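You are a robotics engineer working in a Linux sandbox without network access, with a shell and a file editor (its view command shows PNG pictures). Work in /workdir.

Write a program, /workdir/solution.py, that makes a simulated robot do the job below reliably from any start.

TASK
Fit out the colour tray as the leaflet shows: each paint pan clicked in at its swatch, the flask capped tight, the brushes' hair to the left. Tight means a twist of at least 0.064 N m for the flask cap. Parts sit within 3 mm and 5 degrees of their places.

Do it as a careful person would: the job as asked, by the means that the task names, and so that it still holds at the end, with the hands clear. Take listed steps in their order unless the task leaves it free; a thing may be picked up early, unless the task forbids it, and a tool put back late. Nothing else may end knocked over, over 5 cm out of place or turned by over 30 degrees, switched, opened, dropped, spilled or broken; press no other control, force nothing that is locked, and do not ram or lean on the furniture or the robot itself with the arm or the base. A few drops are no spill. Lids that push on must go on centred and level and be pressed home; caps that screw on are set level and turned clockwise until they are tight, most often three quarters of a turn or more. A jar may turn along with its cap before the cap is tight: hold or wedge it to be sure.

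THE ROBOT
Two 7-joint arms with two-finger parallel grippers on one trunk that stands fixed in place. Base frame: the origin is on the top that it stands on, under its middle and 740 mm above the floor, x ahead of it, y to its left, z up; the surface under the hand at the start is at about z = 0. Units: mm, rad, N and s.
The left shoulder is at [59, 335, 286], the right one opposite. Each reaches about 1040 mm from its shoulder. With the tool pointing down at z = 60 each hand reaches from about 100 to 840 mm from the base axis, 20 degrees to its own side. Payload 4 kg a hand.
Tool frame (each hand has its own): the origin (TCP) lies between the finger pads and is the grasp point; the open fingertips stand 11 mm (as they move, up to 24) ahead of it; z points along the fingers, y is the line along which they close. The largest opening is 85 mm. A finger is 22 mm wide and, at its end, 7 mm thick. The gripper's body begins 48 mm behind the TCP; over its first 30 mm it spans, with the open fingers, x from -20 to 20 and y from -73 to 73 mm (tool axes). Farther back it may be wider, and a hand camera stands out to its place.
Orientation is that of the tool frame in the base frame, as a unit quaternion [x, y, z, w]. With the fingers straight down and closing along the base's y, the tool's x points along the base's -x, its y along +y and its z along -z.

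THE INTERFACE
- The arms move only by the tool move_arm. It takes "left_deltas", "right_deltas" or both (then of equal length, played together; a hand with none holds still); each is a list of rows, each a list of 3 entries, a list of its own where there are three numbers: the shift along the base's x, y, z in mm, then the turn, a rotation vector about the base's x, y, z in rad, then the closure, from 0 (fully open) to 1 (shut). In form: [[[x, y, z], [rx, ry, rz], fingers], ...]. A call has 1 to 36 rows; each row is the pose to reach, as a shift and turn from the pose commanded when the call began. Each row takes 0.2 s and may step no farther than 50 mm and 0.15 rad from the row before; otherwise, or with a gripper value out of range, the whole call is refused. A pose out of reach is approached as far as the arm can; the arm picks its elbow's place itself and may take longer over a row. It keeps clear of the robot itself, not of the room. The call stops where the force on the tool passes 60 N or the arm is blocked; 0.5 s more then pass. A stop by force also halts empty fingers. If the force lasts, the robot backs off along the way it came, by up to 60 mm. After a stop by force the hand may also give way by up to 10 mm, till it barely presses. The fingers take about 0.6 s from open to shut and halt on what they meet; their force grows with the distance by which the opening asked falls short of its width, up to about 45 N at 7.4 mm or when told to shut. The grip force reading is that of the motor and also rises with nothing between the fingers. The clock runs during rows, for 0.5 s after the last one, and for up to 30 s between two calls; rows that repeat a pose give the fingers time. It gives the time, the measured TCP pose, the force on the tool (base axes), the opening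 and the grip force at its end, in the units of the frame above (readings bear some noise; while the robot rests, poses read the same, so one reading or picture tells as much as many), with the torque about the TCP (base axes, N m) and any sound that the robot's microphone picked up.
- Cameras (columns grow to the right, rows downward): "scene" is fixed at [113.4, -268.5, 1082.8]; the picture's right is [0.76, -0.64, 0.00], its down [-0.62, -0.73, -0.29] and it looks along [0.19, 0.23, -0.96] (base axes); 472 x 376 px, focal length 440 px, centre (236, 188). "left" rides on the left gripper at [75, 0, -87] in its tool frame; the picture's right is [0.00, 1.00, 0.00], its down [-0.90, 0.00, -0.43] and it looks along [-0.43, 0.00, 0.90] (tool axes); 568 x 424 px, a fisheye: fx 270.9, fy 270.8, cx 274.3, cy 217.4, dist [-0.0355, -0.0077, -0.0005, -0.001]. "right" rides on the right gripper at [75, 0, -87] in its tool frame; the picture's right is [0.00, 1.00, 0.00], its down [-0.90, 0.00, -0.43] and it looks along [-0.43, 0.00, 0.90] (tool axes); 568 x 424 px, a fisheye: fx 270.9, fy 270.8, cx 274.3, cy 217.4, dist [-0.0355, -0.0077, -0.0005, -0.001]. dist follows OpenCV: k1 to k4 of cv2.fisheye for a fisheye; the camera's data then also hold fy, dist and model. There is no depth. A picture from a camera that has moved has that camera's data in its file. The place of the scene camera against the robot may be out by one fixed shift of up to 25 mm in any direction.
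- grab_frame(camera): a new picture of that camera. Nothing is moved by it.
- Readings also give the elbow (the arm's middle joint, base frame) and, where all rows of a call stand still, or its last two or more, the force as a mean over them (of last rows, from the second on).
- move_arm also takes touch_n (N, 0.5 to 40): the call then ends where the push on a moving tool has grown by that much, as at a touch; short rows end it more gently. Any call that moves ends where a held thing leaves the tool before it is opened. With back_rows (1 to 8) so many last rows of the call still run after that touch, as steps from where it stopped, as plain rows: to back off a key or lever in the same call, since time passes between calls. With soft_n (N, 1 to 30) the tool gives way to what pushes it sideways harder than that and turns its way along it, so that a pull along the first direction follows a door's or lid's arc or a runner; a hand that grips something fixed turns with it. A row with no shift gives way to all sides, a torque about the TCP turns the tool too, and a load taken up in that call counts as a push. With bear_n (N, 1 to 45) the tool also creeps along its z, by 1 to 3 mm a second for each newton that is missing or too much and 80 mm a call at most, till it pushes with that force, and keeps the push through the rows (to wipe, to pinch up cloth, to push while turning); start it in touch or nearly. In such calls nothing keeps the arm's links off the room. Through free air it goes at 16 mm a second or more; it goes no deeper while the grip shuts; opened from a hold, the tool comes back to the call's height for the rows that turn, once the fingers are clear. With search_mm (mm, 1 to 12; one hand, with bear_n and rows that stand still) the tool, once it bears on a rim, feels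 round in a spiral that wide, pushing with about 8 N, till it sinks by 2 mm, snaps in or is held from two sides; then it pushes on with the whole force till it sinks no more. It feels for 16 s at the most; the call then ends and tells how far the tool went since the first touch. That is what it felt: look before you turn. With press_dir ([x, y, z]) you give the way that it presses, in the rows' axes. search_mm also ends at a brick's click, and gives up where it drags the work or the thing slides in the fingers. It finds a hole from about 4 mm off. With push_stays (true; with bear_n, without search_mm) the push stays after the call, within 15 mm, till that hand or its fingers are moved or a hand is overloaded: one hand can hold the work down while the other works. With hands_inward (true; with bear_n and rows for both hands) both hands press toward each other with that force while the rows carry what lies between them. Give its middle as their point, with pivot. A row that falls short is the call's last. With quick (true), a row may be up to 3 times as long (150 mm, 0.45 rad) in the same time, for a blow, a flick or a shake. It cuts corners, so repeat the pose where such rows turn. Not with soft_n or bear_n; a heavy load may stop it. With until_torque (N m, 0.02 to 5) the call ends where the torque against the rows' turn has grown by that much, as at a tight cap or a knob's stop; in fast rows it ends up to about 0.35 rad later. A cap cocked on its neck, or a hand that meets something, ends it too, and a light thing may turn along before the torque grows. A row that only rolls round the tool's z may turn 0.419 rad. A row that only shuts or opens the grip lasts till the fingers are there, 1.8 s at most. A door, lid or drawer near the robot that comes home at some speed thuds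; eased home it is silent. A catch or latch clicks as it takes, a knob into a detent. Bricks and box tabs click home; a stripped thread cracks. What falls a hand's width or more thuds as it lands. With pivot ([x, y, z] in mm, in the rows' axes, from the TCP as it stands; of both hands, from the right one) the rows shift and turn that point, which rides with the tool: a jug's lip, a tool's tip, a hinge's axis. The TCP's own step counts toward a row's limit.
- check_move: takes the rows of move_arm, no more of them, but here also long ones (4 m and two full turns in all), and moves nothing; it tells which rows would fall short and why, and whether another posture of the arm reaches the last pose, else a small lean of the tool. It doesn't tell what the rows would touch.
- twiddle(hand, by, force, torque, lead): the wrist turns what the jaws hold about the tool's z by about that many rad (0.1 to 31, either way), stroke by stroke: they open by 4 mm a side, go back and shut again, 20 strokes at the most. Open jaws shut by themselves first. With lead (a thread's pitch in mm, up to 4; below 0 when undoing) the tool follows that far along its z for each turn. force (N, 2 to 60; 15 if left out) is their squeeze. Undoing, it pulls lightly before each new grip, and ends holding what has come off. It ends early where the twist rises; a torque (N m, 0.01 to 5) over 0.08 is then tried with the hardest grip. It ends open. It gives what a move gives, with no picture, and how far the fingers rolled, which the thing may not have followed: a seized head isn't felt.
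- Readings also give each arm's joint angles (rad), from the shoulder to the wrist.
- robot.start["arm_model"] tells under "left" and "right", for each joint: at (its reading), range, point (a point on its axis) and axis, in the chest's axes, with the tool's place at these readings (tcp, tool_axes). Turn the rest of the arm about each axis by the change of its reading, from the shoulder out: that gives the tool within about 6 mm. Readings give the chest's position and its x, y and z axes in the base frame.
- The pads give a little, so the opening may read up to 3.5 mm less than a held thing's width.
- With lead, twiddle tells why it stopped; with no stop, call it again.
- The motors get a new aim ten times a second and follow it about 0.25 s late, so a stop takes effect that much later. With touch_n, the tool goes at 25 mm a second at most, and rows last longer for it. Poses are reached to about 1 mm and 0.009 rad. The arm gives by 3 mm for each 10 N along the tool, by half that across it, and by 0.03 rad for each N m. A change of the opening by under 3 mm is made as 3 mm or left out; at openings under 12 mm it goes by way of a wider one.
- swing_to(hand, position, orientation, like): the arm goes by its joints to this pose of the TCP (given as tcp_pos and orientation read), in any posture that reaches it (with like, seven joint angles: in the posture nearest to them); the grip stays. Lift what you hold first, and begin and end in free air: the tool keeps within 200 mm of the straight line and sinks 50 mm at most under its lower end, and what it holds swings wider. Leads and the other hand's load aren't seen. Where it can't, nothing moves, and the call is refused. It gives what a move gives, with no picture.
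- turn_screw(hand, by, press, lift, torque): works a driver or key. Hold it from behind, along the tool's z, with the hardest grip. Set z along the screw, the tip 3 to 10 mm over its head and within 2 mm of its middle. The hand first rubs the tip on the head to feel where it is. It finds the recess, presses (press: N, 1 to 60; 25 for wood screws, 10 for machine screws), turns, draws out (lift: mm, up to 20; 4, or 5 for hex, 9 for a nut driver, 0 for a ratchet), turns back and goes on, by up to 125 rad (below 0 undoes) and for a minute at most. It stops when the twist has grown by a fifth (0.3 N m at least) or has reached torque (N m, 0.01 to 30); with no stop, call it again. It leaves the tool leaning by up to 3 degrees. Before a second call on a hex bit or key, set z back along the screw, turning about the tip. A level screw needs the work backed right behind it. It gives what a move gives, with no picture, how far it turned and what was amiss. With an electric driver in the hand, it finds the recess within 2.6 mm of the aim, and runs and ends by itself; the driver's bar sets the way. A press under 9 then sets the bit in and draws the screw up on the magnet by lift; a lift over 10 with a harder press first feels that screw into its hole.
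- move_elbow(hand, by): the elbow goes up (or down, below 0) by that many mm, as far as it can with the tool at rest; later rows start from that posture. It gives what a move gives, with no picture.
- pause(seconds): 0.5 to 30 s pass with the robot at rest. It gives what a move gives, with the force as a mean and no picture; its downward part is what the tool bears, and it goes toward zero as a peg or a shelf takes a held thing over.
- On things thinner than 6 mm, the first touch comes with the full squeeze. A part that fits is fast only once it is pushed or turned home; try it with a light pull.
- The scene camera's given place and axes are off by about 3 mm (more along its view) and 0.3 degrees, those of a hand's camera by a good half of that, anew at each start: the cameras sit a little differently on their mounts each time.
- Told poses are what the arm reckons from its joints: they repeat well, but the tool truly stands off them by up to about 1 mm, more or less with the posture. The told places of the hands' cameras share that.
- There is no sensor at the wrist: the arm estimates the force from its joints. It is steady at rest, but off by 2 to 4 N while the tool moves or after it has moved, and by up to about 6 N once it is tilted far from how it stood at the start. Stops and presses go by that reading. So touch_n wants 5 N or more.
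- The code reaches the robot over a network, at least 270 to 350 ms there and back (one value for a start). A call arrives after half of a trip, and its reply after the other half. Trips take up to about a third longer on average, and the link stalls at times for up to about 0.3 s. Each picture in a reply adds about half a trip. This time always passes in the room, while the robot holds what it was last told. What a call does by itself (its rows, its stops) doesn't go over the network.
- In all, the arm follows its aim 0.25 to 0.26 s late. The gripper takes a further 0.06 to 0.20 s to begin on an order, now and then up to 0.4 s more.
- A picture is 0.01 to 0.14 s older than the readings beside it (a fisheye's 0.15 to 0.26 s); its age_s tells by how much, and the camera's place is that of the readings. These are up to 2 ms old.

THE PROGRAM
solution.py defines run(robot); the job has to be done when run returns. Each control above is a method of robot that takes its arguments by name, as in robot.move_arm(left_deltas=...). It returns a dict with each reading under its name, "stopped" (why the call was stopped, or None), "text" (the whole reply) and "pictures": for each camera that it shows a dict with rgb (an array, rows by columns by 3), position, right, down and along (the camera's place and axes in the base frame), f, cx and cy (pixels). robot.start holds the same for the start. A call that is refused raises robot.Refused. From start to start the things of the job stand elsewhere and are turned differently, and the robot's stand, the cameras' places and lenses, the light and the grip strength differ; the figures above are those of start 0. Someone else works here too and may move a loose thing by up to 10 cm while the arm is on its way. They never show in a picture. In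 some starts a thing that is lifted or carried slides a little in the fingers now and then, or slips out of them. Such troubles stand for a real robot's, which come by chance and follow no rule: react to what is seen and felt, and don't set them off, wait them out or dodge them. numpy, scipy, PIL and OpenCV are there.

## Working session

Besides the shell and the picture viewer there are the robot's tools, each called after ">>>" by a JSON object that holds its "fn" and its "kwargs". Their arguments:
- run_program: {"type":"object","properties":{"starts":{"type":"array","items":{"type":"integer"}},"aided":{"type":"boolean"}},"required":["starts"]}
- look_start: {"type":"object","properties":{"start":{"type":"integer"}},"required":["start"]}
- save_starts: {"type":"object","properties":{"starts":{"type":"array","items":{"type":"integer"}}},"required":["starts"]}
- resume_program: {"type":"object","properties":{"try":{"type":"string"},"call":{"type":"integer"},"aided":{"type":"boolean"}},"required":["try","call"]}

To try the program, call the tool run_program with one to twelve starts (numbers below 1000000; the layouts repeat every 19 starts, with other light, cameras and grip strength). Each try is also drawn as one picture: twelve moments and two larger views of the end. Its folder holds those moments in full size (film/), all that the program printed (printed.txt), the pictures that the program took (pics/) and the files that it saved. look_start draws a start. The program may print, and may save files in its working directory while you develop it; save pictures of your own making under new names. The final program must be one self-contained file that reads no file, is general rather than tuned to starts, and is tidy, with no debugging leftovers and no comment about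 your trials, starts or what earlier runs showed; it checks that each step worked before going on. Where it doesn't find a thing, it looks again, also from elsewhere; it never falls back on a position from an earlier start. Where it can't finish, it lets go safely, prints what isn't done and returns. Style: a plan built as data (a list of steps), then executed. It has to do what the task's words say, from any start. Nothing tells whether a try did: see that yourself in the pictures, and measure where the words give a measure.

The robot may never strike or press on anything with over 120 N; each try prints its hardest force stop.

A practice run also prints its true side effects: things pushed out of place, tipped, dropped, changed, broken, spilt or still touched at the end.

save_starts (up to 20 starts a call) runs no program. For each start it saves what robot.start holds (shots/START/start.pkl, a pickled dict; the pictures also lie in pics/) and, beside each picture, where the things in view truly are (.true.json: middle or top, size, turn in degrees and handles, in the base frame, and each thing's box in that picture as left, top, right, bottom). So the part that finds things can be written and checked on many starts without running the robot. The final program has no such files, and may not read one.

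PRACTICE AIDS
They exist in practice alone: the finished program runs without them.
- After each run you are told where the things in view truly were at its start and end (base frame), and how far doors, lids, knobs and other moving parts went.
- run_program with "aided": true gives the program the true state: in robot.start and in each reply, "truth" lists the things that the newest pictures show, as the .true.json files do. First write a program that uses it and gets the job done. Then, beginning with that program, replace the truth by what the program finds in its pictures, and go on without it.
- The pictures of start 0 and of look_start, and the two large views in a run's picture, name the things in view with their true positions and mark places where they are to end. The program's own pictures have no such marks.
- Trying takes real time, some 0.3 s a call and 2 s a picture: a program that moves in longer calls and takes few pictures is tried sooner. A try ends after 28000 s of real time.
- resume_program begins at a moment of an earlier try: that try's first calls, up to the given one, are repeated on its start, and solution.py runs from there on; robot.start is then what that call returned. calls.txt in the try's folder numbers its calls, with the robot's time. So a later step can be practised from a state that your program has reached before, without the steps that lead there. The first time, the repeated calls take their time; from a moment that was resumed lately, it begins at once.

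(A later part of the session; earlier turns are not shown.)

```bash
cd /workdir && wc -l src/* && cat src/g_job.py
```

```text
   71 src/a_head.py
  161 src/b_model.py
  125 src/c_view.py
  306 src/d_find.py
  241 src/e_arm.py
  322 src/f_bench.py
  670 src/g_job.py
 1896 total
# ---------------------------------------------------------------- seating a held part

TIGHT = 0.064    # N m
PITCH = 2.5      # of the cap's thread


class Flaw(Exception):
    """A part has been left at its place, but not as it should be."""


def lower_in(arm, goal, force):
    """Lines up over the goal and goes down till the part touches."""
    arm.move([goal.moved(10 * UP), goal.moved(-3 * UP)], touch_n=force)
    if arm.width < arm.opening + 2:
        raise Mishap('it slipped out of the fingers')


def above(arm, goal):
    return arm.pose.place[2] - goal.place[2]


def feel_round(arm, force):
    """For a part that has come down on the rim."""
    arm.move([arm.pose] * 3, bear_n=force, search_mm=3.5)


def press(arm, force):
    arm.move([arm.pose.moved(-40 * UP)], touch_n=force)


def sink_in(arm, goal):
    """Tells whether the part has gone down into its well or notch."""
    lower_in(arm, goal, 7)
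    if 1.6 < above(arm, goal) < 7:
        feel_round(arm, 10)
    return above(arm, goal) <= 1.6


def lay_in(arm, goal):
    """For a part that drops into its well."""
    if not sink_in(arm, goal):
        return False
    arm.let_go()
    return True


def lay_across(arm, goal):
    """For a brush. Its notches don't guide it lengthwise, so it is laid anew if it has shifted that way."""
    if not sink_in(arm, goal):
        return False
    along, aside, _ = goal.inverse().at(arm.pose.place)
    if abs(along) > 1.2:
        return lay_in(arm, goal * Pose.flat(0, aside, 0, 0))
    arm.let_go()
    return True


def click_in(arm, goal):
    """For a pan. If it doesn't snap in while it is held, the fingertips press it home."""
    arm.clicked = False
    lower_in(arm, goal, 8)
    if 2.8 < above(arm, goal) < 7 and not arm.clicked:
        feel_round(arm, 20)
    if not arm.clicked:
        if above(arm, goal) > 2.8:
            return False
        press(arm, 18)
    arm.let_go()
    for force in (20, 32):
        if not arm.clicked:
            arm.grip(12)
            press(arm, force)
            arm.rise(20)
    if not arm.clicked:
        raise Flaw('it lies in its well, but no click was heard')
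    return True


def twist_held(arm):
    """Turns the cap on a little with a firm grip, and measures the twist as the torque that goes on opening."""
    opening, slack = arm.opening, arm.reading('moment')[2]
    arm.grip(CAP.size[0] - 8)
    for _ in range(4):
        arm.move([arm.pose.moved(spin=-0.1 * UP)] * 2)
        if arm.reading('moment')[2] - slack > 2.5 * TIGHT:
            break
    loaded = arm.reading('moment')[2]
    arm.grip(opening)
    return loaded - arm.reading('moment')[2]


def twiddle(arm, by, **options):
    arm.reply = arm.robot.twiddle(hand=arm.side, by=by, force=25, **options)
    arm.opening = arm.width
    return abs(float(re.search(r'fingers rolled: (\S+)', arm.reply['text'])[1]))


def screw_on(arm, goal):
    """For the cap. One that jams at once or never comes tight is undone again."""
    lower_in(arm, goal, 6)
    if above(arm, goal) > 6.5:
        feel_round(arm, 8)
    if above(arm, goal) > 6.5:
        return False
    rolled = 0.0
    for _ in range(3):
        rolled += twiddle(arm, 13, torque=2 * TIGHT, lead=PITCH)
        if arm.reply['stopped'] and twist_held(arm) > 1.5 * TIGHT:
            if rolled < 2.5:
                break
            arm.let_go()
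            return True
    twiddle(arm, -min(rolled + 2, 13), lead=-PITCH)
    arm.grip(CAP.size[0] - 8)
    return False


# ---------------------------------------------------------------- the plan

@dataclass(eq=False)
class Step:
    name: str
    kind: Kind
    well: tuple          # where on the tray it belongs
    level: float         # the height of its foot there
    seat: object         # the function that seats it
    colour: tuple = None
    needs: str = None    # a step without which it can't be taken
    done: bool = False   # whether the part is at its place
    fault: str = 'not begun'

    @property
    def kinds(self):
        return [self.kind] + [kind for kind in TIPPED if kind.name == self.kind.name]

    def off_colour(self, sighting):
        if self.colour is None:
            return 0.0
        miss = np.linalg.norm(sighting.tint - tint_of(*self.colour))
        least_miss = np.linalg.norm(PALETTE - sighting.tint, axis=1).min()
        if sighting.kind is PAN and sighting.close and least_miss < miss - 0.08:
            return 1.0
        return 0.8 * math.tanh(5 * miss ** 2)

    def likeness(self, sighting):
        return sighting.quality - self.off_colour(sighting) if sighting.kind.name == self.kind.name else 0.0


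def make_plan(paints):
    """The leaflet's steps, in its order."""
    return [*(Step(f'{paint} pan', PAN, well, FLOOR, click_in, PAINTS[paint])
              for paint, well in zip(paints, PAN_WELLS)),
            Step('eraser', ERASER, (62, 2), FLOOR, lay_in),
            Step('mixing tile', TILE, (94, -60), FLOOR, lay_in),
            Step('back cup', CUP, (122, 60), FLOOR, lay_in),
            Step('front cup', CUP, (122, 2), FLOOR, lay_in),
            Step('flask', FLASK, (62, 60), FLOOR, lay_in),
            Step('flask cap', CAP, (62, 60), FLOOR + FLASK.height, screw_on, needs='flask'),
            Step('red brush', BRUSH, (-54.7, -50), NOTCH, lay_across, (4, 0.62, 1)),
            Step('blue brush', BRUSH, (-54.7, -78), NOTCH, lay_across, (219, 0.58, 1))]


# Bearing toward the middle, radius, height, roll and lean of the poses from which a hand looks the table over.
LOOKOUTS = [(-10, 240, 240, 35, 0), (-10, 240, 240, 70, -10), (40, 300, 190, 70, 25), (50, 300, 190, 105, 0),
            (10, 300, 240, 180, 10)]
MORE_LOOKOUTS = [(5, 390, 240, 35, 5), (10, 250, 190, 35, 25), (70, 260, 190, 35, 25), (40, 420, 240, 35, 0),
                 (80, 240, 200, 105, 0), (0, 330, 200, 270, 10), (0, 240, 200, 90, -15), (20, 400, 220, 150, 10)]
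FAR_LOOKOUTS = [(50, 600, 210, 90, 10), (60, 600, 170, 90, 20), (70, 560, 170, 90, 20), (65, 600, 170, 270, 10),
                (70, 600, 210, 335, 0)]
TRAVEL = 110.0    # an empty hand's height on its way
DETOUR = 12.0     # the cost of setting a part down on the way, on the scale of Bench.awkwardness


# ---------------------------------------------------------------- doing it

@dataclass(eq=False)
class Hold:
    """A way to grip a part: the tool's pose in the part's axes, and the width that the fingers meet."""
    tool: Pose
    width: float
    lean: float
    final: bool          # whether the part can be seated, or a tipped one turned over, when held like this
    over: Pose = None    # for turning it over: the axes that it then has, in those that it has now
    cost: float = 2.5    # on the scale of Bench.awkwardness
    slack: float = 13    # how much wider the fingers stand as they come down

    @property
    def opening(self):
        return self.width + self.slack


def turning_holds(kind):
    """Leaning grips from which the hand can swing the part over its foot's edge, till it settles by itself."""
    length, width = kind.size[0], kind.size[-1]
    across = about_z(math.pi / 2 if abs(kind.turned.size[-1] - width) > 5 else 0)
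    hinge = Pose(np.array([-length / 2, 0, 0]), Rot.from_rotvec([0, 74 * DEG, 0]))
    over = hinge * Pose(np.array([-kind.height / 2, 0, 0]), across)
    for yaw, lean in ((0, 42), (0, 36), (180, -32), (180, -38)):
        turn = tool_turn(yaw * DEG, lean * DEG)
        ahead = turn.apply(UP)
        tips = np.maximum(kind.height / 2 * UP + 6 * ahead, [1.5 - length / 2 - 11 * ahead[2], 0, 1.5 - 11 * ahead[0]])
        for way in range(kind.symmetry):
            spin = Pose.flat(0, 0, 0, 2 * math.pi * way / kind.symmetry)
            yield Hold(spin * Pose(tips - fingertips(width) * ahead, turn), width, lean * DEG, True, spin * over)


@functools.cache
def holds(kind):
    """Upright grips in the part's middle and, for awkward places, leaning, off-centre, high and narrow ones."""
    found = list(turning_holds(kind)) if kind.turned else []
    leans = () if kind.name == 'brush' else np.radians([-8, -16, -23, -30, -36, -42])
    offset = 0.28 * kind.size[0] if kind.long else 9
    styles = [*itertools.product([0], (0, -offset, offset), (0, 3), (0, 7)), *((lean, 0, 0, 0) for lean in leans)]
    for lean, aside, higher, narrower in styles:
        for quarters in np.arange(0, 4, 0.25 if kind.round else 2 if kind.turned is FLASK else 1):
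            width = kind.size[0 if kind.round or quarters % 2 else 1]
            turn = tool_turn(quarters * math.pi / 2, lean)
            tips = max(kind.tips, 1.5 + 11 * math.sin(-lean)) if lean else kind.tips + higher
            final = not (lean or aside or higher or narrower or kind.turned) and width == kind.size[-1]
            if width < 65:
                tool = Pose(tips * UP + turn.apply([aside, 0, -fingertips(width)]), turn)
                cost = 4 * abs(lean) + 3.6 * bool(aside) + higher + 0.5 * narrower
                found.append(Hold(tool, width, lean, final, cost=cost, slack=13 - narrower))
    return found


def alike(tool, other):
    """Whether the fingers stand at the same places for these two poses."""
    return apart(tool.place, other.place) < 6 and abs(wrap(tool.yaw - other.yaw, math.pi)) < 15 * DEG


class Job:
    def __init__(self, robot):
        self.arms = sorted([Arm(robot, 'right'), Arm(robot, 'left')], key=lambda arm: arm.dazzled)
        self.arm = self.arms[1]      # the one at work; the other one is parked
        self.seeing = self.arms[:1] if self.arm.dazzled else self.arms    # a dazzled hand only hands parts on
        self.first_lookouts = LOOKOUTS + FAR_LOOKOUTS if self.arm.dazzled else LOOKOUTS
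        self.bench = Bench()
        self.hold = None             # how it holds a part, if it does
        self.held = None             # that part's pose in the tool's axes
        self.taken = None            # the sighting of that part where it was taken
        self.mishaps = {}            # where the last one with such a part was, by its kind and colour
        self.lookouts = []           # those from which no hand has looked since the last mishap
        self.unseen = None           # where the last close look showed nothing

    def route_to(self, goal, height, opening, then=()):
        if self.arm.twisted:
            self.park()
        self.arm.mind_elbow()
        return self.bench.safe_route(self.arm, goal, height, opening, then)

    def park(self):
        """Takes the hand up and out of the way, where there is room to untwist the arm."""
        arm = self.arm
        roll = arm.outward * np.clip(math.degrees(arm.polar(arm.pose)[3]), 25, 335)
        goal = arm.station(0, *(UPRIGHT if arm.twisted else PARKING), roll, 0)
        if np.linalg.norm(goal.place - arm.pose.place) > 10:
            arm.mind_elbow()
            arm.travel(self.bench.safe_route(arm, goal, TRAVEL + 40, arm.opening) or arm.route(goal, 300))
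        if arm.twisted and arm.pose.place[2] > 300:
            arm.swing_to(arm.station(0, *PARKING, roll, 0))

    def switch_to(self, arm):
        if arm is not self.arm:
            self.park()
            self.arm = arm

    def look_from(self, arm, lookout):
        """A list of the one view from there, or an empty one if the hand can't go there."""
        self.switch_to(arm)
        route = self.route_to(arm.station(*lookout), TRAVEL + 40, OPEN)
        if route is None:
            return []
        arm.travel(route, OPEN)
        return [arm.look()]

    def survey(self):
        """Looks the table over, sets the hands' cameras right by the tray, and makes the plan."""
        bench, everything = self.bench, []
        for arm in self.seeing:
            views, seen = [], []
            for lookout in self.first_lookouts + MORE_LOOKOUTS:
                views += self.look_from(arm, lookout)
                if views and lookout[0] > 0 and bench.follow_tray(views[-1]):
                    fits = [(view, refit_tray(view, bench.tray, ())) for view in views]
                    seen = [(view, fit) for view, fit in fits if fit and fit.share > 0.75]
                if len(views) >= len(self.first_lookouts) and len(seen) >= 2:
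                    break
            if seen:
                arm.mount, bench.tray = calibrate(*zip(*seen))
            for view in views:
                view.set_mount(arm.mount)
            everything += views
        if bench.tray is None:
            raise Mishap('the tray was not found')
        bench.plan = make_plan(bench.read_swatches(everything))
        bench.take_in(everything)
        bench.draw_chart(everything)

    def look_at(self, place, offset):
        """A list of the one view of a place from so far over it and to one side, or an empty one."""
        arm, eye, ways = self.arm, place * [1, 1, 0] + offset, []
        for spin, spare in itertools.product(np.radians(range(-135, 181, 45)), np.radians([-12, 0, 12])):
            yaw = yaw_and_lean(arm.pose.turn)[0] + spin
            turn = tool_turn(yaw, 4 * DEG + spare + math.atan2(unit(yaw) @ offset, eye[2]))
            pose = Pose(eye - turn.apply(CAMERA), turn)
            roll = abs(arm.polar(pose)[3] - arm.polar(arm.pose)[3])
            ways.append((self.bench.awkwardness(arm, pose, OPEN, []) + roll + 8 * abs(spare), pose))
        for cost, pose in sorted(ways, key=lambda way: way[0])[:4]:
            route = self.route_to(pose, TRAVEL, OPEN) if cost < 15 else None
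            if route:
                arm.travel(route, OPEN)
                return [arm.look()]
        return []

    def look_round(self, place, height):
        """Views of a place from over it and from four sides."""
        views = []
        for arm in sorted(self.seeing, key=lambda arm: apart(arm.shoulder, place) - 250 * (arm is self.arm)):
            if len(views) < 4:
                self.switch_to(arm)
                for aside in (0 * UP, *(0.31 * unit(degrees * DEG) for degrees in range(45, 360, 90))):
                    views += self.look_at(place, height * (UP + aside))
        return views

    def search(self, step, place, height=260, proof=0.56):
        """Looks round a place for the step's part, which may have tipped over or lie on something."""
        views = self.look_round(place, height)
        if views:
            self.bench.follow_tray(views[0])
            self.bench.take_in(views)
            self.bench.take_in_fallen(step, views, place, proof)

    def searches(self, step):
        """From near at the last mishap with such a part, round about, and there again for fainter signs of it."""
        middle = self.mishaps.get((step.kind, step.colour))
        if middle is None:
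            return []
        ring = [(middle + 170 * unit(k * math.pi / 3),) for k in range(6)]
        rows = [(middle, 200), *ring, (middle, 210, 0.48)]
        return [row for row in rows if self.bench.chart.room(row[0][None])[0] > -40]
< truncated lines 351-387 >
...rm.polar(start)[3], self.bench.home(step)
        return sorted(((cost + 0.3 * abs(arm.polar(home * way.tool)[3] - roll), way) for cost, way in ways
                       if hold.final and (step.kind is not BRUSH or way is hold)), key=lambda row: row[0])

    def ways_to_take(self, step, pose, blocks, homes, candidates, detour):
        """Rows of cost, arm and hold for taking a part at this pose, and whether it can then go straight home."""
        for arm, ways in homes.items():
            roll = arm.polar(arm.pose)[3]
            for hold in candidates:
                tool = pose * hold.tool
                cost = self.bench.awkwardness(arm, tool, hold.opening, blocks)
                if cost < math.inf:
                    cost += 0.3 * abs(arm.polar(tool)[3] - roll) + 2 * (arm is not self.arm) + hold.cost
                    if hold.over:
                        yield cost, arm, hold, False
                    else:
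                        onward = min((row[0] for row in self.ranked(ways, arm, step, hold, tool)), default=math.inf)
                        yield cost + min(onward, detour), arm, hold, onward < detour

    def choose(self, step, thing, failed, detour):
        """The hold for taking the part, whether it can then go straight home, and the route to over the part."""
        def cost(way):
            return way[0] + sum(4 * (same == way[1:3]) + 5 * alike(tool, thing.pose * way[2].tool)
                                for same, tool in failed)

        kind, blocks = thing.kind, self.bench.blocks(but=thing)
        homes = {arm: self.ways_home(arm, step, blocks) for arm in self.arms}
        options = self.ways_to_take(step, thing.pose, blocks, homes, holds(kind), detour)
        for _, arm, hold, direct in sorted(options, key=cost)[:40]:
            self.switch_to(arm)
            tool = thing.pose * hold.tool
            clear = max(kind.top + 18, tallest(blocks, [tool], 60) + 8 - thing.pose.place[2])
            route = self.route_to(tool.moved((clear - kind.tips) * UP), TRAVEL, hold.opening, then=[tool])
            if route:
                return hold, direct, route
        self.bench.forget(thing)
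        raise Mishap('no hand can take it')

    def look_closely(self, step, thing):
        """The part as it is seen from just over it, or as a search saw it where that look has failed before."""
        bench, proof = self.bench, 0.6 if thing.doubtful else 0.4
        seen = sight(self.arm.look(), thing.kind, thing.pose, (7, 7, 10), proof=proof)
        if seen is None and self.unseen is not None and apart(self.unseen, thing.pose.place) < 6:
            return thing
        if seen is None:
            self.unseen = thing.pose.place
            raise Mishap('it is not where it was seen')
        seen.votes = [seen.share] * 2
        if thing.kind.turned or thing.pose.place[2] > RACK:
            seen.tint = thing.tint
        bench.forget(seen)
        bench.sightings.append(seen)
        if step.colour and bench.things().get(step) is not seen:
            raise Mishap('from near, this is another one')
        bench.forget(seen)
        return seen

    def pick(self, step, thing, hold):
        self.bench.forget(thing)
        self.taken = self.look_closely(step, thing) if self.arm in self.seeing and not thing.rough else thing
        arm, kind, pose = self.arm, thing.kind, self.taken.pose
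        tool = pose * hold.tool
        arm.move([tool.moved(min(kind.top - kind.tips + 6, 30) * UP), tool], touch_n=12)
        if above(arm, tool) > (6 if thing.rough else 2.5):
            raise Mishap('the fingers met something on the way down')
        arm.grip(0.0 if thing.rough else max(0.0, hold.width - 8))
        if thing.rough and 5 < arm.width < hold.width + 2:
            hold = replace(hold, width=arm.width)
        if not -4 < arm.width - hold.width < 1.5:
            arm.grip(hold.opening)
            raise Mishap('the fingers did not close on it')
        landed = pose.inverse() * arm.pose
        across = hold.tool.turn.apply([0, 1.0, 0])
        self.hold, self.held = hold, Pose(landed.place - (landed.place @ across) * across, hold.tool.turn).inverse()
        arm.load = with_radius(self.held.at(outline(kind.top / 2, kind.size, spacing=40)[:, :3]), kind.top / 2)

    def carry(self, step, goal, level):
        """Carries the part, clear of what is on the way, till it hangs over the goal with its foot at that level.

        Tells whether there was a way.
        """
        arm, tool, blocks = self.arm, goal * self.held.inverse(), self.bench.blocks()
        hang, radius = tool.place[2] - goal.place[2], step.kind.radius + 50 + 120 * abs(self.hold.lean)
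        route, height, swing = arm.route(tool, TRAVEL), -1.0, 15 * bool(self.hold.over)
        while route and height < (needed := max(level, tallest(blocks, route, radius) + 12) + swing):
            height = needed
            route = self.route_to(raised(tool, level + hang), height + hang, self.hold.width, then=[tool])
        if route:
            arm.follow(route)
        if not self.holding:
            raise Mishap('it slipped out of the fingers')
        return bool(route)

    @property
    def holding(self):
        return self.hold is not None and abs(self.arm.width - self.hold.width) < 5

    def check_held(self, view, step):
        """Follows the part if it has slid in the fingers."""
        tool = self.arm.pose
        view.gap = 1.03 * self.hold.width + 1
        freedoms = np.hstack([tool.turn.apply(np.eye(3)[:2]), np.zeros((2, 3))])
        fit = fit_edges(view, step.kind.edges, tool * self.held, np.array([5, 1.5]), freedoms)
        slide = np.linalg.norm(fit.pose.place - (tool * self.held).place)
        if fit.share > 0.6 and slide > (1.0 if step.kind is BRUSH else 2.3):
            self.held = tool.inverse() * fit.pose

    def carry_over_well(self, step):
        arm, bench = self.arm, self.bench
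        level = max(block.pose.place[2] + block.height for block in bench.tray_blocks()) + 5
        for _, way in self.ranked(self.ways_home(arm, step, bench.blocks()), arm, step, self.hold, arm.pose):
            self.hold, self.held = way, self.held * Pose(np.zeros(3), self.hold.tool.turn * way.tool.turn.inv())
            if self.carry(step, bench.home(step), level):
                return
        raise Mishap('this hand cannot bring it to its place')

    def bring_home(self, step):
        arm, bench = self.arm, self.bench
        for _ in range(4):
            self.carry_over_well(step)
            expected, view = bench.home(step), arm.look()
            if not bench.follow_tray(view):
                arm.rise(90)
                if not bench.follow_tray(arm.look()):
                    break
                continue
            self.check_held(view, step)
            home = bench.home(step)
            if apart(home.place, expected.place) < 10 and abs(wrap(home.yaw - expected.yaw)) < 5 * DEG:
                if step.seat(arm, home * self.held.inverse()):
                    return
                break
        raise Mishap('it could not be seated')

    def free_spots(self, radius, blocks, homes):
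        """Rows of cost and place on the bare table, within reach of an arm that can seat the part."""
        chart = self.bench.chart
        spots = np.array([(x, y, 5) for x in range(100, 560, 20) for y in range(-460, 461, 20)], float)

        def stretch(arm, least):
            distance = np.hypot(*(spots - arm.shoulder).T[:2])
            return 0.2 * np.maximum(0, least - distance) + 0.04 * np.maximum(0, distance - 560)

        efforts = {arm: min((cost for cost, _ in ways), default=math.inf) for arm, ways in homes.items()}
        takers = [arm for arm in self.arms if efforts[arm] <= min(efforts.values()) + 4]
        room = np.minimum(least_gaps(blocks + ROBOT, with_radius(spots, radius)), chart.room(spots) - radius)
        costs = (0.3 * np.maximum(0, 35 - room) + 0.05 * np.maximum(0, 100 - chart.read(chart.to_tall, spots))
                 + np.min([stretch(arm, 275) + 2 * (arm is not self.arm) for arm in takers], axis=0)
                 + stretch(self.arm, 150) + 0.003 * np.linalg.norm(spots - self.arm.pose.place, axis=1))
        found = []
        for k in np.argsort(costs):
            if room[k] > 8 and len(found) < 14 and all(apart(spots[k], other) > 45 for _, other in found):
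                found.append((costs[k], spots[k]))
        return found

    def resting_poses(self, step, kind):
        """Poses at which the held part can be set down as that kind, first those with the easiest way on."""
        arm, blocks, rows = self.arm, self.bench.blocks(), []
        roll, final = arm.polar(arm.pose)[3], [hold for hold in holds(kind) if hold.final]
        homes = {taker: self.ways_home(taker, step, blocks) for taker in self.arms}

        def effort(goal):
            tool = goal * self.held.inverse()
            return self.bench.awkwardness(arm, tool, self.hold.opening, blocks) + 0.5 * abs(arm.polar(tool)[3] - roll)

        for cost, spot in self.free_spots(step.kind.radius + 15 * bool(self.hold.over), blocks, homes):
            goals = sorted((Pose.flat(*spot[:2], 0, yaw) for yaw in np.radians(range(0, 360, 30))), key=effort)
            for goal in goals[:5 if kind.turned or self.hold.over else 1]:
                onward = [way[0] for way in self.ways_to_take(step, goal, blocks, homes, final, 3 * DETOUR)]
                rows.append((cost + effort(goal) + min(onward, default=99), goal))
        return [goal for cost, goal in sorted(rows, key=lambda row: row[0]) if cost < math.inf][:25]

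    def lay_down(self, level=0.0):
        """Lowers the held part till it stands on what is under it, and lets go."""
        arm = self.arm
        for force in (6, 12):
            gap = (arm.pose * self.held).place[2] - level
            if gap > 3:
                arm.move([arm.pose.moved(-(gap + 3) * UP)], touch_n=force)
        arm.let_go()
        self.hold = None

    def set_down(self, step):
        """Sets the held part on the table, to be taken anew; with a grip meant for it, a quarter turn over."""
        taken, held, over = self.taken, self.held, self.hold.over
        kind = taken.kind.turned if over else taken.kind
        self.held = held * over if over else held
        goal = next((goal for goal in self.resting_poses(step, kind) if self.carry(step, goal, 20)), None)
        if goal is None:
            kind, goal, self.held = taken.kind, taken.pose, held
            if not self.carry(step, goal, goal.place[2] + 20):
                raise Mishap('there is no room to set it down')
        self.lay_down(goal.place[2])
        if taken.rough or (over and not kind.turned):
            self.search(step, goal.place)
        else:
            self.bench.sightings.append(replace(taken, kind=kind, pose=goal))

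    def free_hand(self):
        """Lets go of whatever is in the hand, and lifts it clear."""
        arm = self.arm
        if self.holding:
            self.lay_down()
        elif arm.pose.place[2] < TRAVEL and arm.opening < arm.width - 2:
            arm.let_go()
        self.hold, arm.load = None, NO_LOAD
        arm.move([raised(arm.pose, TRAVEL)])

    def recover(self, step, place):
        """Frees the hand and, unless the part could be set down, searches where it lay or where it was lost."""
        if self.holding:
            self.arm.rise(15)
        if self.holding:
            with contextlib.suppress(Mishap):
                return self.set_down(step)
        if self.hold:
            lost = self.arm.pose.at([0, 0, 20])
            place = lost + (place - lost) * 40 / max(40, apart(place, lost))
        self.mishaps[step.kind, step.colour] = place
        self.free_hand()
        self.renew_lookouts()
        self.search(step, place)

    def carry_out(self, step):
        """Gets the step done if it can be done; its fault tells what is left amiss."""
        failed, detour = [], DETOUR
        for _ in range(12):
            thing, hold = self.locate(step), None
            try:
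                hold, direct, route = self.choose(step, thing, failed, 0 if thing.rough else detour)
                self.arm.follow(route, hold.opening)
                self.pick(step, thing, hold)
                if direct:
                    self.bring_home(step)
                    self.hold, step.done, step.fault = None, True, None
                    return
                self.set_down(step)
                detour += 0 if hold.over or thing.rough else DETOUR
            except Flaw as flaw:
                self.hold, step.done, step.fault = None, True, str(flaw)
                return
            except Mishap as mishap:
                step.fault = str(mishap)
                print(f'{step.name}: {mishap}; trying again')
                failed += [((self.arm, hold), thing.pose * hold.tool)] if hold else []
                self.recover(step, thing.pose.place)

    def ready(self, step):
        return all(other.done for other in self.bench.plan if other.name == step.needs)

    def inspect(self):
        """Looks both halves of the tray over. A part that no longer sits at its place is to be fetched again."""
        bench = self.bench
        views = [view for x in (-60, 95) for view in self.look_round(bench.tray.at([x, -10, 0]), 260)]
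        if any(map(bench.follow_tray, views)):
            bench.grey_by_tray(views)
            for step in (step for step in bench.plan if step.done and self.ready(step)):
                slid = step.kind is BRUSH and bench.slid_brush(step, views)
                if slid:
                    bench.sightings.append(slid)
                if slid or not bench.sits(step, views):
                    step.done, step.fault = False, 'it is not at its place'
                    self.mishaps[step.kind, step.colour] = bench.home(step).place
                    print(f'{step.name}: {step.fault} at the check')

    def work(self):
        """Goes through the plan and checks the outcome; then the same for what is left to do."""
        for _ in range(2):
            self.renew_lookouts()
            for step in self.bench.plan:
                if not step.done and self.ready(step):
                    try:
                        self.carry_out(step)
                    except Mishap as mishap:
                        step.fault = str(mishap)
                        self.free_hand()
            self.inspect()
            if all(step.done for step in self.bench.plan):
                return


def run(robot):
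    job = Job(robot)
    for stage in (job.survey, job.work, job.free_hand, job.park):
        try:
            stage()
        except (Mishap, robot.Refused) as trouble:
            print(f'Stopped: {trouble}')
    if not job.bench.plan:
        print('Not done: the whole job')
    for step in job.bench.plan:
        if step.fault:
            print(f'Not done: {step.name} ({step.fault})')
```

```bash
cd /workdir && cat src/f_bench.py dev/wrap.py dev/build.sh dev/h_brush.py dev/sub.py
```

```text
# ---------------------------------------------------------------- what is known of the table

@dataclass
class Block:
    """An upright box or cylinder that the hands keep clear of."""
    pose: Pose
    size: tuple
    height: float

    def gaps(self, balls):
        points = self.pose.inverse().at(balls[:, :3])
        across = np.hypot(points[:, :1], points[:, 1:2]) if len(self.size) == 1 else np.abs(points[:, :2])
        beyond = np.column_stack([across, np.abs(points[:, 2] - self.height / 2)])
        beyond -= np.append(self.size, self.height) / 2
        return np.linalg.norm(np.maximum(beyond, 0), axis=1) + np.minimum(beyond.max(1), 0) - balls[:, 3]


def least_gaps(blocks, balls):
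    return np.min([block.gaps(balls) for block in blocks], axis=0)


def with_radius(points, radius):
    return np.column_stack([points, np.broadcast_to(radius, len(points))])


def heights(blocks, points, radius):
    """For each point, the top of the tallest block within the radius, as seen from above."""
    return np.max([(block.gaps(with_radius(points * [1, 1, 0] + block.pose.place[2] * UP, radius)) < 0)
                   * (block.pose.place[2] + block.height) for block in blocks], axis=0)


def tallest(blocks, poses, radius):
    return heights(blocks, np.array([pose.place for pose in poses]), radius).max()


def blocks_of(sightings):
    return [Block(one.pose, one.kind.size, one.kind.top) for one in sightings]


ROBOT = [Block(Pose.flat(0, 0, 0, 0), (104,), 110), Block(Pose.flat(0, 0, 0, 0), (28,), 1100),
         Block(Pose.flat(0, 0, 90, 0), (150, 56), 22),
         Block(Pose.flat(60, 330, 0, 0), (100,), 340), Block(Pose.flat(60, -330, 0, 0), (100,), 340)]


PARKING = (400, 480)    # radius and height at which a hand waits, straight ahead of its shoulder
UPRIGHT = (310, 520)    # the same for the place where the upper arm stands upright


def parked(outward):
    """The room that an arm takes up while it waits."""
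    return [Block(Pose.flat(60 + PARKING[0], 330 * outward, PARKING[1] - 20, 0), (160,), 400),
            Block(Pose.flat(90, 330 * outward, 280, 0), (180,), 500)]


class Chart:
    """Where the table is bare, and where leaflets, walls or other large things stand."""
    STEP, CORNER = 5.0, np.array([-400.0, -900.0])

    def __init__(self, views, blocks):
        """The blocks are the things of the job; their places count as bare."""
        cells = self.CORNER + self.STEP * np.moveaxis(np.indices((260, 360)), 0, 2)
        points, votes = np.dstack([cells, np.zeros(cells.shape[:2])]), 0
        for view in views:
            pixels, distance = view.pixels(points), np.linalg.norm(points - view.place, axis=2)
            colours = view.sample(pixels) / view.grey
            light, spread = colours.max(2), np.ptp(colours, axis=2)
            tests = np.array([(spread < np.where(light < 0.85, 0.21, 0.13) * light) & (light > 0.3) & (light < 1.3),
                              spread > 0.33 * light])
            votes = votes + (2 * tests - 1) * view.shows(pixels) * (distance < 750) / distance ** 2
        grey, coloured = votes > 0
        known = least_gaps(blocks + ROBOT, with_radius(points.reshape(-1, 3) + 12 * UP, 14)).reshape(grey.shape) < 0
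        _, labels = cv2.connectedComponents(self.wide_parts(grey | known, 25).astype(np.uint8), connectivity=4)
        bare = ~self.wide_parts(labels != np.bincount(labels[known]).argmax(), 15)
        behind = cells[:, 0, 0] < 0
        free = bare | (self.distances(self.wide_parts(~bare, 130)) < -30)
        free[behind] |= free[behind.sum()]
        solid = self.wide_parts(coloured & ~bare & (cells[..., 0] > 60), 15)
        self.to_doubt, self.to_clutter, self.to_tall = map(self.distances, (bare, ~solid, free))

    def wide_parts(self, mask, width):
        disc = cv2.getStructuringElement(cv2.MORPH_ELLIPSE, (int(width / self.STEP) | 1,) * 2)
        return cv2.morphologyEx(mask.astype(np.uint8), cv2.MORPH_OPEN, disc) > 0

    def distances(self, mask):
        """To the edge of the mask; below 0 outside it."""
        inner, outer = (cv2.distanceTransform(side.astype(np.uint8), cv2.DIST_L2, 5) for side in (mask, ~mask))
        return self.STEP * (inner - outer)

    def read(self, grid, points):
        cells = np.clip(np.rint((points[:, :2] - self.CORNER) / self.STEP).astype(int), 0, np.array(grid.shape) - 1)
        return grid[cells[:, 0], cells[:, 1]]

    def room(self, points):
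        """How far the bare table reaches round each point."""
        return self.read(self.to_doubt, points)

    def occupied(self, points):
        return (self.read(self.to_clutter, points) < 0) | (self.read(self.to_tall, points) < -20)

    def gaps(self, balls):
        """To the tall things, of which those ahead lean back, and to clutter, which is taken to be a hand high."""
        back = np.clip(0.55 * balls[:, 2:3], 0, 150) * unit(0)
        tall = np.maximum(self.read(self.to_tall, balls), self.read(self.to_tall, balls[:, :3] - back))
        clutter = np.maximum(self.read(self.to_clutter, balls), balls[:, 2] - 105)
        return tall - balls[:, 3] + np.maximum(0, balls[:, 2] - 380), clutter - balls[:, 3]


class Bench:
    def __init__(self):
        self.tray, self.chart, self.plan, self.sightings = None, None, [], []

    @property
    def filled(self):
        return [step.well for step in self.plan if step.done]

    def home(self, step):
        return self.tray * Pose.flat(*step.well, step.level, 0)

    def follow_tray(self, view):
        """Updates the tray's pose from a picture; tells whether it was seen."""
        fit = refit_tray(view, self.tray, self.filled) if self.tray else None
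        if fit is None or fit.share < 0.75:
            fit = clearest((fit, find_tray(view, self.filled)))
        if fit is None or fit.share < 0.6:
            return False
        self.tray = Pose.flat(*fit.pose.place[:2], 0, fit.pose.yaw)
        return True

    def read_swatches(self, views):
        """The paints in the order of the pans' wells."""
        costs = 0.05 * (1 - np.eye(12))
        for cost, swatch in zip(costs, SWATCHES):
            points = self.tray.at(patch(PLATE, (14, 4), swatch))
            colours = [np.median(view.colours(points), 0) / view.grey for view in views if view.covers(points)]
            if colours:
                cost += ((PALETTE - tint_of(*hsv(np.median(colours, 0)))) ** 2).sum(1)
        return [list(PAINTS)[k] for k in linear_sum_assignment(costs)[1]]

    def off_limits(self, place):
        on_tray = (np.abs(self.tray.inverse().at(place)[:2]) < np.array(TRAY) / 2 + 4).all()
        return on_tray or not -100 < place[0] < 680

    def take_in(self, views):
        """Adds the loose things that these pictures show, and lets the pictures vote on all known ones."""
        kinds = {step.kind for step in self.plan if not step.done} - {BRUSH}
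        found = [one for view in views for one in find_parts(view, kinds, self.off_limits)]
        found += [one for view in views for one in find_brushes(view) if not self.off_limits(one.pose.place)]
        for one in sorted(found, key=lambda one: one.distance):
            twin = next((other for other in self.sightings if one.repeats(other)), None)
            if twin:
                twin.score = max(twin.score, one.score)
            else:
                self.sightings.append(one)
        voted(self.sightings, views)

    def likeliest_fallen(self, step, views, place, proof):
        """The step's part as pictures from several sides show it near a place, however it lies, or None."""
        def known(points):
            return np.maximum(heights(blocks, points, 2), 100 * self.chart.occupied(points))

        def merit(one):
            brown = math.hypot(*one.tint[:2]) > 0.09 and abs(heading(one.tint) - 10 * DEG) < 20 * DEG
            wells = WELLS if brown else self.filled
            like_a_well = any(apart(one.pose.place, self.tray.at([*well, 0])) < 5 for well in wells)
            like_another = any(apart(one.pose.place, place) < reach for place, reach in taken)
            return one.score - 0.32 * like_a_well - like_another - (0 if one.kind.turned else step.off_colour(one))

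        others = [one for other, one in self.things().items() if other is not step]
        blocks = self.tray_blocks() + ROBOT + blocks_of(others)
        taken = [(self.home(other).place, 22) for other in self.plan if other.done and other.kind is CUP]
        taken += [(one.pose.place, 0.4 * min(one.kind.size)) for one in others]
        found = find_fallen(views, place, step.kinds, known)
        return max((one for one in found if merit(one) > proof), key=merit, default=None)

    def ways_of_resting(self, step, views, pose):
        """Good sightings of the step's part as it may rest on the table near this pose."""
        if step.kind is BRUSH:
            found = [sight(view, BRUSH, pose, (12, 12, 3)) for view in views[:2]]
        else:
            found = [sight_any_way(view, kind, pose.place) for kind in step.kinds for view in views[:2]]
        near = 35 if step.kind is BRUSH else 5
        known = [one for one in self.sightings
                 if apart(one.pose.place, pose.place) < near and abs(one.pose.place[2] - pose.place[2]) < 4]
        return [one for one in voted(found, views) + known if one.kind in step.kinds and one.quality > 0.68]

    def in_a_well(self, step, views):
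        """The step's part if it lies in an empty well of its size, or None."""
        poses = [self.home(other).moved(UP) for other in self.plan if other.kind is step.kind and not other.done]
        found = voted([sight(view, step.kind, pose, (2, 2, 4)) for pose in poses for view in views[:2]], views)
        return max((one for one in found if one.support > 2 and step.likeness(one) > 0.8),
                   key=step.likeness, default=None)

    def anywhere(self, step, views, place, proof):
        """The step's part as it rests on the table in some way if it does, or else roughly, or None."""
        fallen = self.likeliest_fallen(step, views, place, proof)
        if fallen is None:
            return None
        fallen.votes = [1.0] * 4
        best = fallen.boxed()
        foot = best.pose.at(outline(0, np.subtract(fallen.kind.size, 5))[:, :3])
        level = fallen.pose.turn.apply(UP)[2] > 0.99
        ground = RACK if step.kind is BRUSH and level and best.pose.place[2] > 6 else 0
        if best.pose.place[2] < ground + 6 and not any(map(self.off_limits, foot)):
            pose = Pose.flat(*best.pose.place[:2], ground, best.pose.yaw)
            best = replace(fallen, pose=pose) if level and fallen.pose.place[2] < 4 else best
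            best = max(self.ways_of_resting(step, views, pose), default=best,
                       key=lambda one: one.quality + 0.15 * (one.kind is step.kind))
        return replace(best, tint=tint_of(*step.colour)) if step.colour and best.kind is not step.kind else best

    def grey_by_tray(self, views):
        """In pictures that the white tray fills, the table's colour is better taken from just round it."""
        for view in views:
            table = view.colours(self.tray.at(outline(0, np.add(TRAY, 60), spacing=10)[:, :3]))
            view.grey = np.median(table, 0) + 1 if len(table) > 20 else view.grey

    def sits(self, step, views):
        """Whether some of the pictures that should show the step's part at its place do so, in light or shade."""
        kind = replace(step.kind, brightness=(0.8, 9)) if step.kind in (ERASER, TILE) else step.kind
        home = self.home(step)
        found = [sight(view, kind, home, (2, 2, 2)) for view in views if view.covers(home.at(kind.edges[:, :3]))]
        return sum(one is not None and step.off_colour(one) < 0.6 for one in found) >= 0.2 * len(found)

    def slid_brush(self, step, views):
        """The step's brush if it lies too far along its notches, against the tray in the same pictures; or None."""
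        found = []
        for view in views:
            one = self.follow_tray(view) and sight(view, BRUSH, self.home(step), (5, 2, 2))
            if one:
                found.append((self.home(step).inverse().at(one.pose.place)[0], one))
        if len(found) < 3:
            return None
        shift, one = sorted(found, key=lambda row: row[0])[len(found) // 2]
        return replace(one, votes=[one.share] * len(found)) if abs(shift) > BRUSH_PLAY else None

    def take_in_fallen(self, step, views, place, proof):
        self.grey_by_tray(views)
        best = self.in_a_well(step, views) or self.anywhere(step, views, place, proof)
        if best:
            self.forget(best)
            self.sightings.append(best)

    def draw_chart(self, views):
        sure = [one for one in self.things().values() if one.support > 1]
        self.chart = Chart(views, self.tray_blocks() + blocks_of(sure))

    def forget(self, thing):
        self.sightings = [one for one in self.sightings if not one.overlaps(thing)]

    def spots(self):
        """The sightings in groups that lie at one place, so that only one of each group can be true."""
        groups = []
        for one in sorted(self.sightings, key=lambda one: -one.quality):
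            group = next((group for group in groups if one.overlaps(group[0])), None)
            printed = self.chart and self.chart.read(self.chart.to_tall, one.pose.place[None])[0] < 0
            if group:
                group.append(one)
            elif one.quality > (0.8 if printed else 0.4):
                groups.append([one])
        return groups

    def things(self):
        """For the steps still to do, the sightings that suit them best, all taken together."""
        steps, spots = [step for step in self.plan if not step.done], self.spots()
        choices = [[max(spot, key=step.likeness) for spot in spots] for step in steps]
        worth = np.full((len(steps), len(spots) + len(steps)), 0.5)
        for row, step, choice in zip(worth, steps, choices):
            row[:len(spots)] = [step.likeness(one) for one in choice]
        return {steps[i]: choices[i][j] for i, j in zip(*linear_sum_assignment(-worth)) if j < len(spots)}

    def tray_blocks(self):
        blocks = [Block(self.tray, TRAY, PLATE)]
        blocks += [Block(self.tray * Pose.flat(x, -64, 0, 0), (8, 50), RAIL_TOP) for x in RAILS]
        return blocks + [Block(self.home(step), step.kind.size, step.kind.top) for step in self.plan if step.done]

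    def blocks(self, but=None):
        loose = [spot[0] for spot in self.spots() if spot[0].quality > 0.55 and not (but and spot[0].overlaps(but))]
        return self.tray_blocks() + blocks_of(loose)

    def risk(self, arm, pose, hand):
        """How near the arm comes to the robot itself and to the room; the hand's balls are in the base frame."""
        balls = np.vstack([hand, arm.other_balls(pose)])
        to_robot = least_gaps(ROBOT + parked(-arm.outward), balls).min()
        to_tall, to_clutter = (gaps.min() for gaps in self.chart.gaps(balls)) if self.chart else (99, 99)
        return (0.1 * max(0, 30 - to_robot) + 2 * max(0, -to_robot) + 0.2 * max(0, 10 - to_clutter)
                + 0.015 * max(0, 60 - to_tall) + 0.05 * max(0, 25 - to_tall) + 0.4 * max(0, -to_tall)
                + 0.08 * max(0, abs(arm.skew(pose)) / DEG - 35) + 0.1 * max(0, 8 - arm.stoop(pose) / DEG))

    def awkwardness(self, arm, pose, opening, blocks):
        """How ill a tool pose suits the arm and the room round it; infinite where it can't be taken."""
        if not arm.reaches(pose):
            return math.inf
        hand, span = hand_balls(pose, opening), np.linalg.norm(arm.wrist(pose))
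        near = [block for block in blocks if apart(block.pose.place, pose.place) < 160 + max(block.size) / 2]
        to_things = least_gaps(near, hand).min() if near else 99
        cost = (self.risk(arm, pose, hand) + 0.4 * max(0, 4 - to_things) + (8 - 3 * to_things) * (to_things < 0)
                + 0.02 * max(0, span - 560) + 0.2 * max(0, 255 - span))
        return cost if cost < 35 else math.inf

    def safe_route(self, arm, goal, height, opening, then=()):
        """The poses of a way to the goal that keeps clear and that the arm can follow, or None."""
        def risks_by(vias):
            """The risks at even steps along the way."""
            polars = [first]
            for a, b in itertools.pairwise([first, *vias, last]):
                polars += list(np.linspace(a, b, int(np.abs((b - a) * [1, a[0], 1, 100, HAND]).max() / 45) + 2)[1:])
            return [self.risk(arm, pose, hand_balls(pose, opening)) for pose in map(arm.from_polar, polars)]

        def cost(vias):
            risks = risks_by(vias)
            return max(risks) + 0.25 * sum(risks) + 0.09 * len(risks) + 0.3 * len(vias)

        def ways():
            risks = risks_by(())
            if sum(risks) < 2 * (risks[0] + risks[-1]) + 1 and max(risks) < max(risks[0], risks[-1]) + 0.5:
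                yield ()
            yield from sorted([(), *arm.detours(first, last)], key=cost)[:4]

        first, last = arm.ends(goal, height)
        routes = (arm.route(goal, height, vias) for vias in ways())
        return next((route for route in routes if arm.can_follow([*route, *then])), None)




# ======== development logging
import builtins, time as _time, pickle as _pickle
_LOG = open('log.txt', 'w'); np.set_printoptions(precision=1, suppress=True, linewidth=250)
def log(*a): builtins.print(*a, file=_LOG, flush=True)
def print(*a): builtins.print(*a); log('!!', *a)
_S = {'step': None, 'n': 0, 'rec': [], 'cap': 1800}
class _Robot:
    def __init__(s, r): s.r = r; s.start = r.start; s.Refused = r.Refused
    def __getattr__(s, name):
        def call(**kw):
            r = getattr(s.r, name)(**kw); _S['n'] += 1
            if r.get('time_s', 0) > _S['cap'] or _time.process_time() > 260: raise SystemError('time cap')
            side = next((k.split('_')[0] for k in kw if k.endswith('_deltas')), kw.get('hand', kw.get('camera')))
            if name == 'grab_frame':
                st = _S['step']; key = st.name.split()[0] if st and st.colour else st.kind.name if st else 'tray'
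                tr = [(t['name'][:8], t['centre'], t['yaw'], t['tilt']) for t in r.get('truth', []) if key in t['name'] or 'tray' in t['name']]
                log(f"#{_S['n']} pic {side}", tr or ''); _S['pic'] = r['pictures'][side]; _S['truth'] = r.get('truth'); return r
            if name == 'check_move':
                if 'fall short' in r['text']: log(f"#{_S['n']} check", r['text'][:200])
                return r
            rows = kw.get(side + '_deltas', [])
            extra = [l[:160] for l in r['text'].split('\n') if not l.startswith(('left_', 'right_', 'chest', 'time_s', 'stopped')) and 'joints allow' not in l]
            yl = np.degrees(yaw_and_lean(Rot.from_quat(r[side + '_orientation'])))
            log(f"#{_S['n']} {r['time_s']:.1f} {side[0]} {'' if name == 'move_arm' else name}{len(rows)}", {k: v for k, v in kw.items() if not k.endswith('_deltas')} or '', np.array(r[side + '_tcp_pos']), yl, 'w', r[side + '_gripper_width'], 'F', np.array(r[side + '_force']), 'Mz', r[side + '_moment'][2], (r['stopped'] or '')[:150].replace('the force on the tool changed by as much as was asked', 'touch').split('; the commanded')[0], extra or '', 'q', np.degrees(r[side + '_joint angles']).astype(int))
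            return r
        return call
def _wrap(cls, name, before=None, after=None):
    f = getattr(cls, name)
    def g(self, *a, **k):
        m = before(self, *a) if before else None
        r = f(self, *a, **k)
        if after: after(self, r, m, *a)
        return r
    setattr(cls, name, g)
def _p(p): return '%s %.1f' % (p.place, p.yaw / DEG)
def _start(self, step): _S['step'] = step; log('==', step.name, 'cpu %.0f' % _time.process_time())
_wrap(Job, 'carry_out', _start)
_wrap(Job, 'choose', after=lambda s, r, m, step, thing, *a: log('   take', _p(thing.pose), thing.kind.size, 'q%.2f%s' % (thing.quality, 'R' * thing.rough), thing.support, s.arm.side, 'w', r[0].width, 'lean %.0f' % (r[0].lean / DEG), 'direct' if r[1] else 'staged'))
_wrap(Bench, 'take_in', after=lambda s, r, m, v: log('   things', '; '.join('%s %d,%d q%d/%d%s' % (k.name[:7], *t.pose.place[:2], 100 * t.quality, t.support, '?' if t.doubtful else '') for k, t in s.things().items()), 'MISSING', [k.name for k in s.plan if not k.done and k not in s.things()]))
def _seat(f):
    def g(arm, goal):
        r = f(arm, goal); log('   seat', r, 'above %.1f' % (_S['above'])); return r
    return g
lay_in, click_in, screw_on, lay_across = map(_seat, (lay_in, click_in, screw_on, lay_across))
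_twist = twist_held
def twist_held(arm):
    r = _twist(arm); log('   twist %.3f' % r); return r
_wrap(Job, 'survey', after=lambda s, r, m: log('   mounts', [a.mount for a in s.arms], _p(s.bench.tray)))
def _ch(s, view, step):
    _S['rec'].append(dict(n=_S['n'], pic=_S['pic'], truth=_S['truth'], step=step.name, kind=step.kind.name, mount=s.arm.mount, width=s.arm.width, hw=s.hold.width, tool=(s.arm.pose.place, s.arm.pose.turn.as_quat()), held=(s.held.place, s.held.turn.as_quat()), tray=(s.bench.tray.place, s.bench.tray.yaw)))
    return s.held
_wrap(Job, 'check_held', _ch, lambda s, r, m, view, step: log('   held', m.place, '->', s.held.place, 'part at', _p(s.arm.pose * s.held), 'tray', _p(s.bench.tray)))
_wrap(Bench, 'likeliest_fallen', after=lambda s, r, m, step, views, place, proof: log('   fallen', len(views), 'views at', place, r and (_p(r.pose), r.kind.size, r.kind.height, '%.2f' % r.score, 'tilt %.0f' % math.degrees(math.acos(min(1, r.pose.turn.apply(UP)[2]))))))
def _route(s, r, m, goal, height, vias=()):
    if len(vias): log('   vias', [np.round(v * [1, 1 / DEG, 1, 1 / DEG, 1 / DEG]) for v in vias])
_wrap(Arm, 'route', after=_route)
_refit = refit_tray; _follow_tray = Bench.follow_tray
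def refit_tray(view, pose, filled):
    f = _refit(view, pose, filled); _S['fit'] = f; return f
_wrap(Bench, 'follow_tray', after=lambda s, r, m, v: log('   tray', r, _S['fit'] and 'share %.2f seen %.2f dz %.1f' % (_S['fit'].share, _S['fit'].seen, _S['fit'].pose.place[2])))
_sight = sight
def sight(view, kind, pose, reach=(3, 3, 6), score=0.9, proof=0.6):
    r = _sight(view, kind, pose, reach, score, proof)
    if reach[0] == 7: log('   sight', r and (_p(r.pose), 'share %.2f' % r.share, np.round(r.tint * 100)))
    return r
_run = run
def run(robot):
    try: _run(_Robot(robot))
    except SystemError: print('time cap')
    finally: _pickle.dump(_S['rec'], open('held.pkl', 'wb')); log('cpu %.0f' % _time.process_time())
_above = above
def above(arm, goal):
    _S['above'] = _above(arm, goal); return _S['above']

_wrap(Job, 'inspect', lambda s: log('== inspect cpu %.0f' % _time.process_time()))
def _sits(s, r, m, step, views):
    kind, home = replace(step.kind, brightness=(0.8, 9)) if step.kind in (ERASER, TILE) else step.kind, s.home(step)
    found = [_sight(view, kind, home, (2, 2, 2)) for view in views if view.covers(home.at(kind.edges[:, :3]))]
    ok = sum(one is not None and step.off_colour(one) < 0.6 for one in found)
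    if ok < .6 * len(found) or ok < 3: log('   sits', step.name, ok, len(found))
_wrap(Bench, 'sits', after=_sits)

def _slid(s, r, m, step, views):
    xs = []
    for v in views:
        o = _follow_tray(s, v) and _sight(v, BRUSH, s.home(step), (5, 2, 2))
        if o: xs.append(s.home(step).inverse().at(o.pose.place)[0])
    log('   slid', step.name, bool(r), np.array(xs))
_wrap(Bench, 'slid_brush', after=_slid)
#!/bin/sh
# dev/build.sh [extra files]: solution.py with logging;  dev/build.sh final: without
cd /workdir
if [ "$1" = final ]; then cat src/*.py > solution.py; else cat src/*.py dev/wrap.py "$@" > solution.py; fi
python -c "import ast;ast.parse(open('solution.py').read())"

_co = Job.carry_out
def _only(self, step):
    if step.kind is BRUSH: _co(self, step)
Job.carry_out = _only
_OFF = [(-3.5, -1.7), (4, 1.7)]
_la = lay_across
def lay_across(arm, goal):
    if _OFF: goal = goal * Pose.flat(*_OFF.pop(), 0, 0)
    return _la(arm, goal)
def sub(p,*pairs):
    s=open(p).read()
    for a,b in zip(pairs[::2],pairs[1::2]):
        assert s.count(a)==1,(p,a,s.count(a)); s=s.replace(a,b)
    open(p,'w').write(s)
def between(p,a,b,new):
    s=open(p).read(); i=s.index(a); j=s.index(b,i) if b else len(s); open(p,'w').write(s[:i]+new+s[j:])
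```

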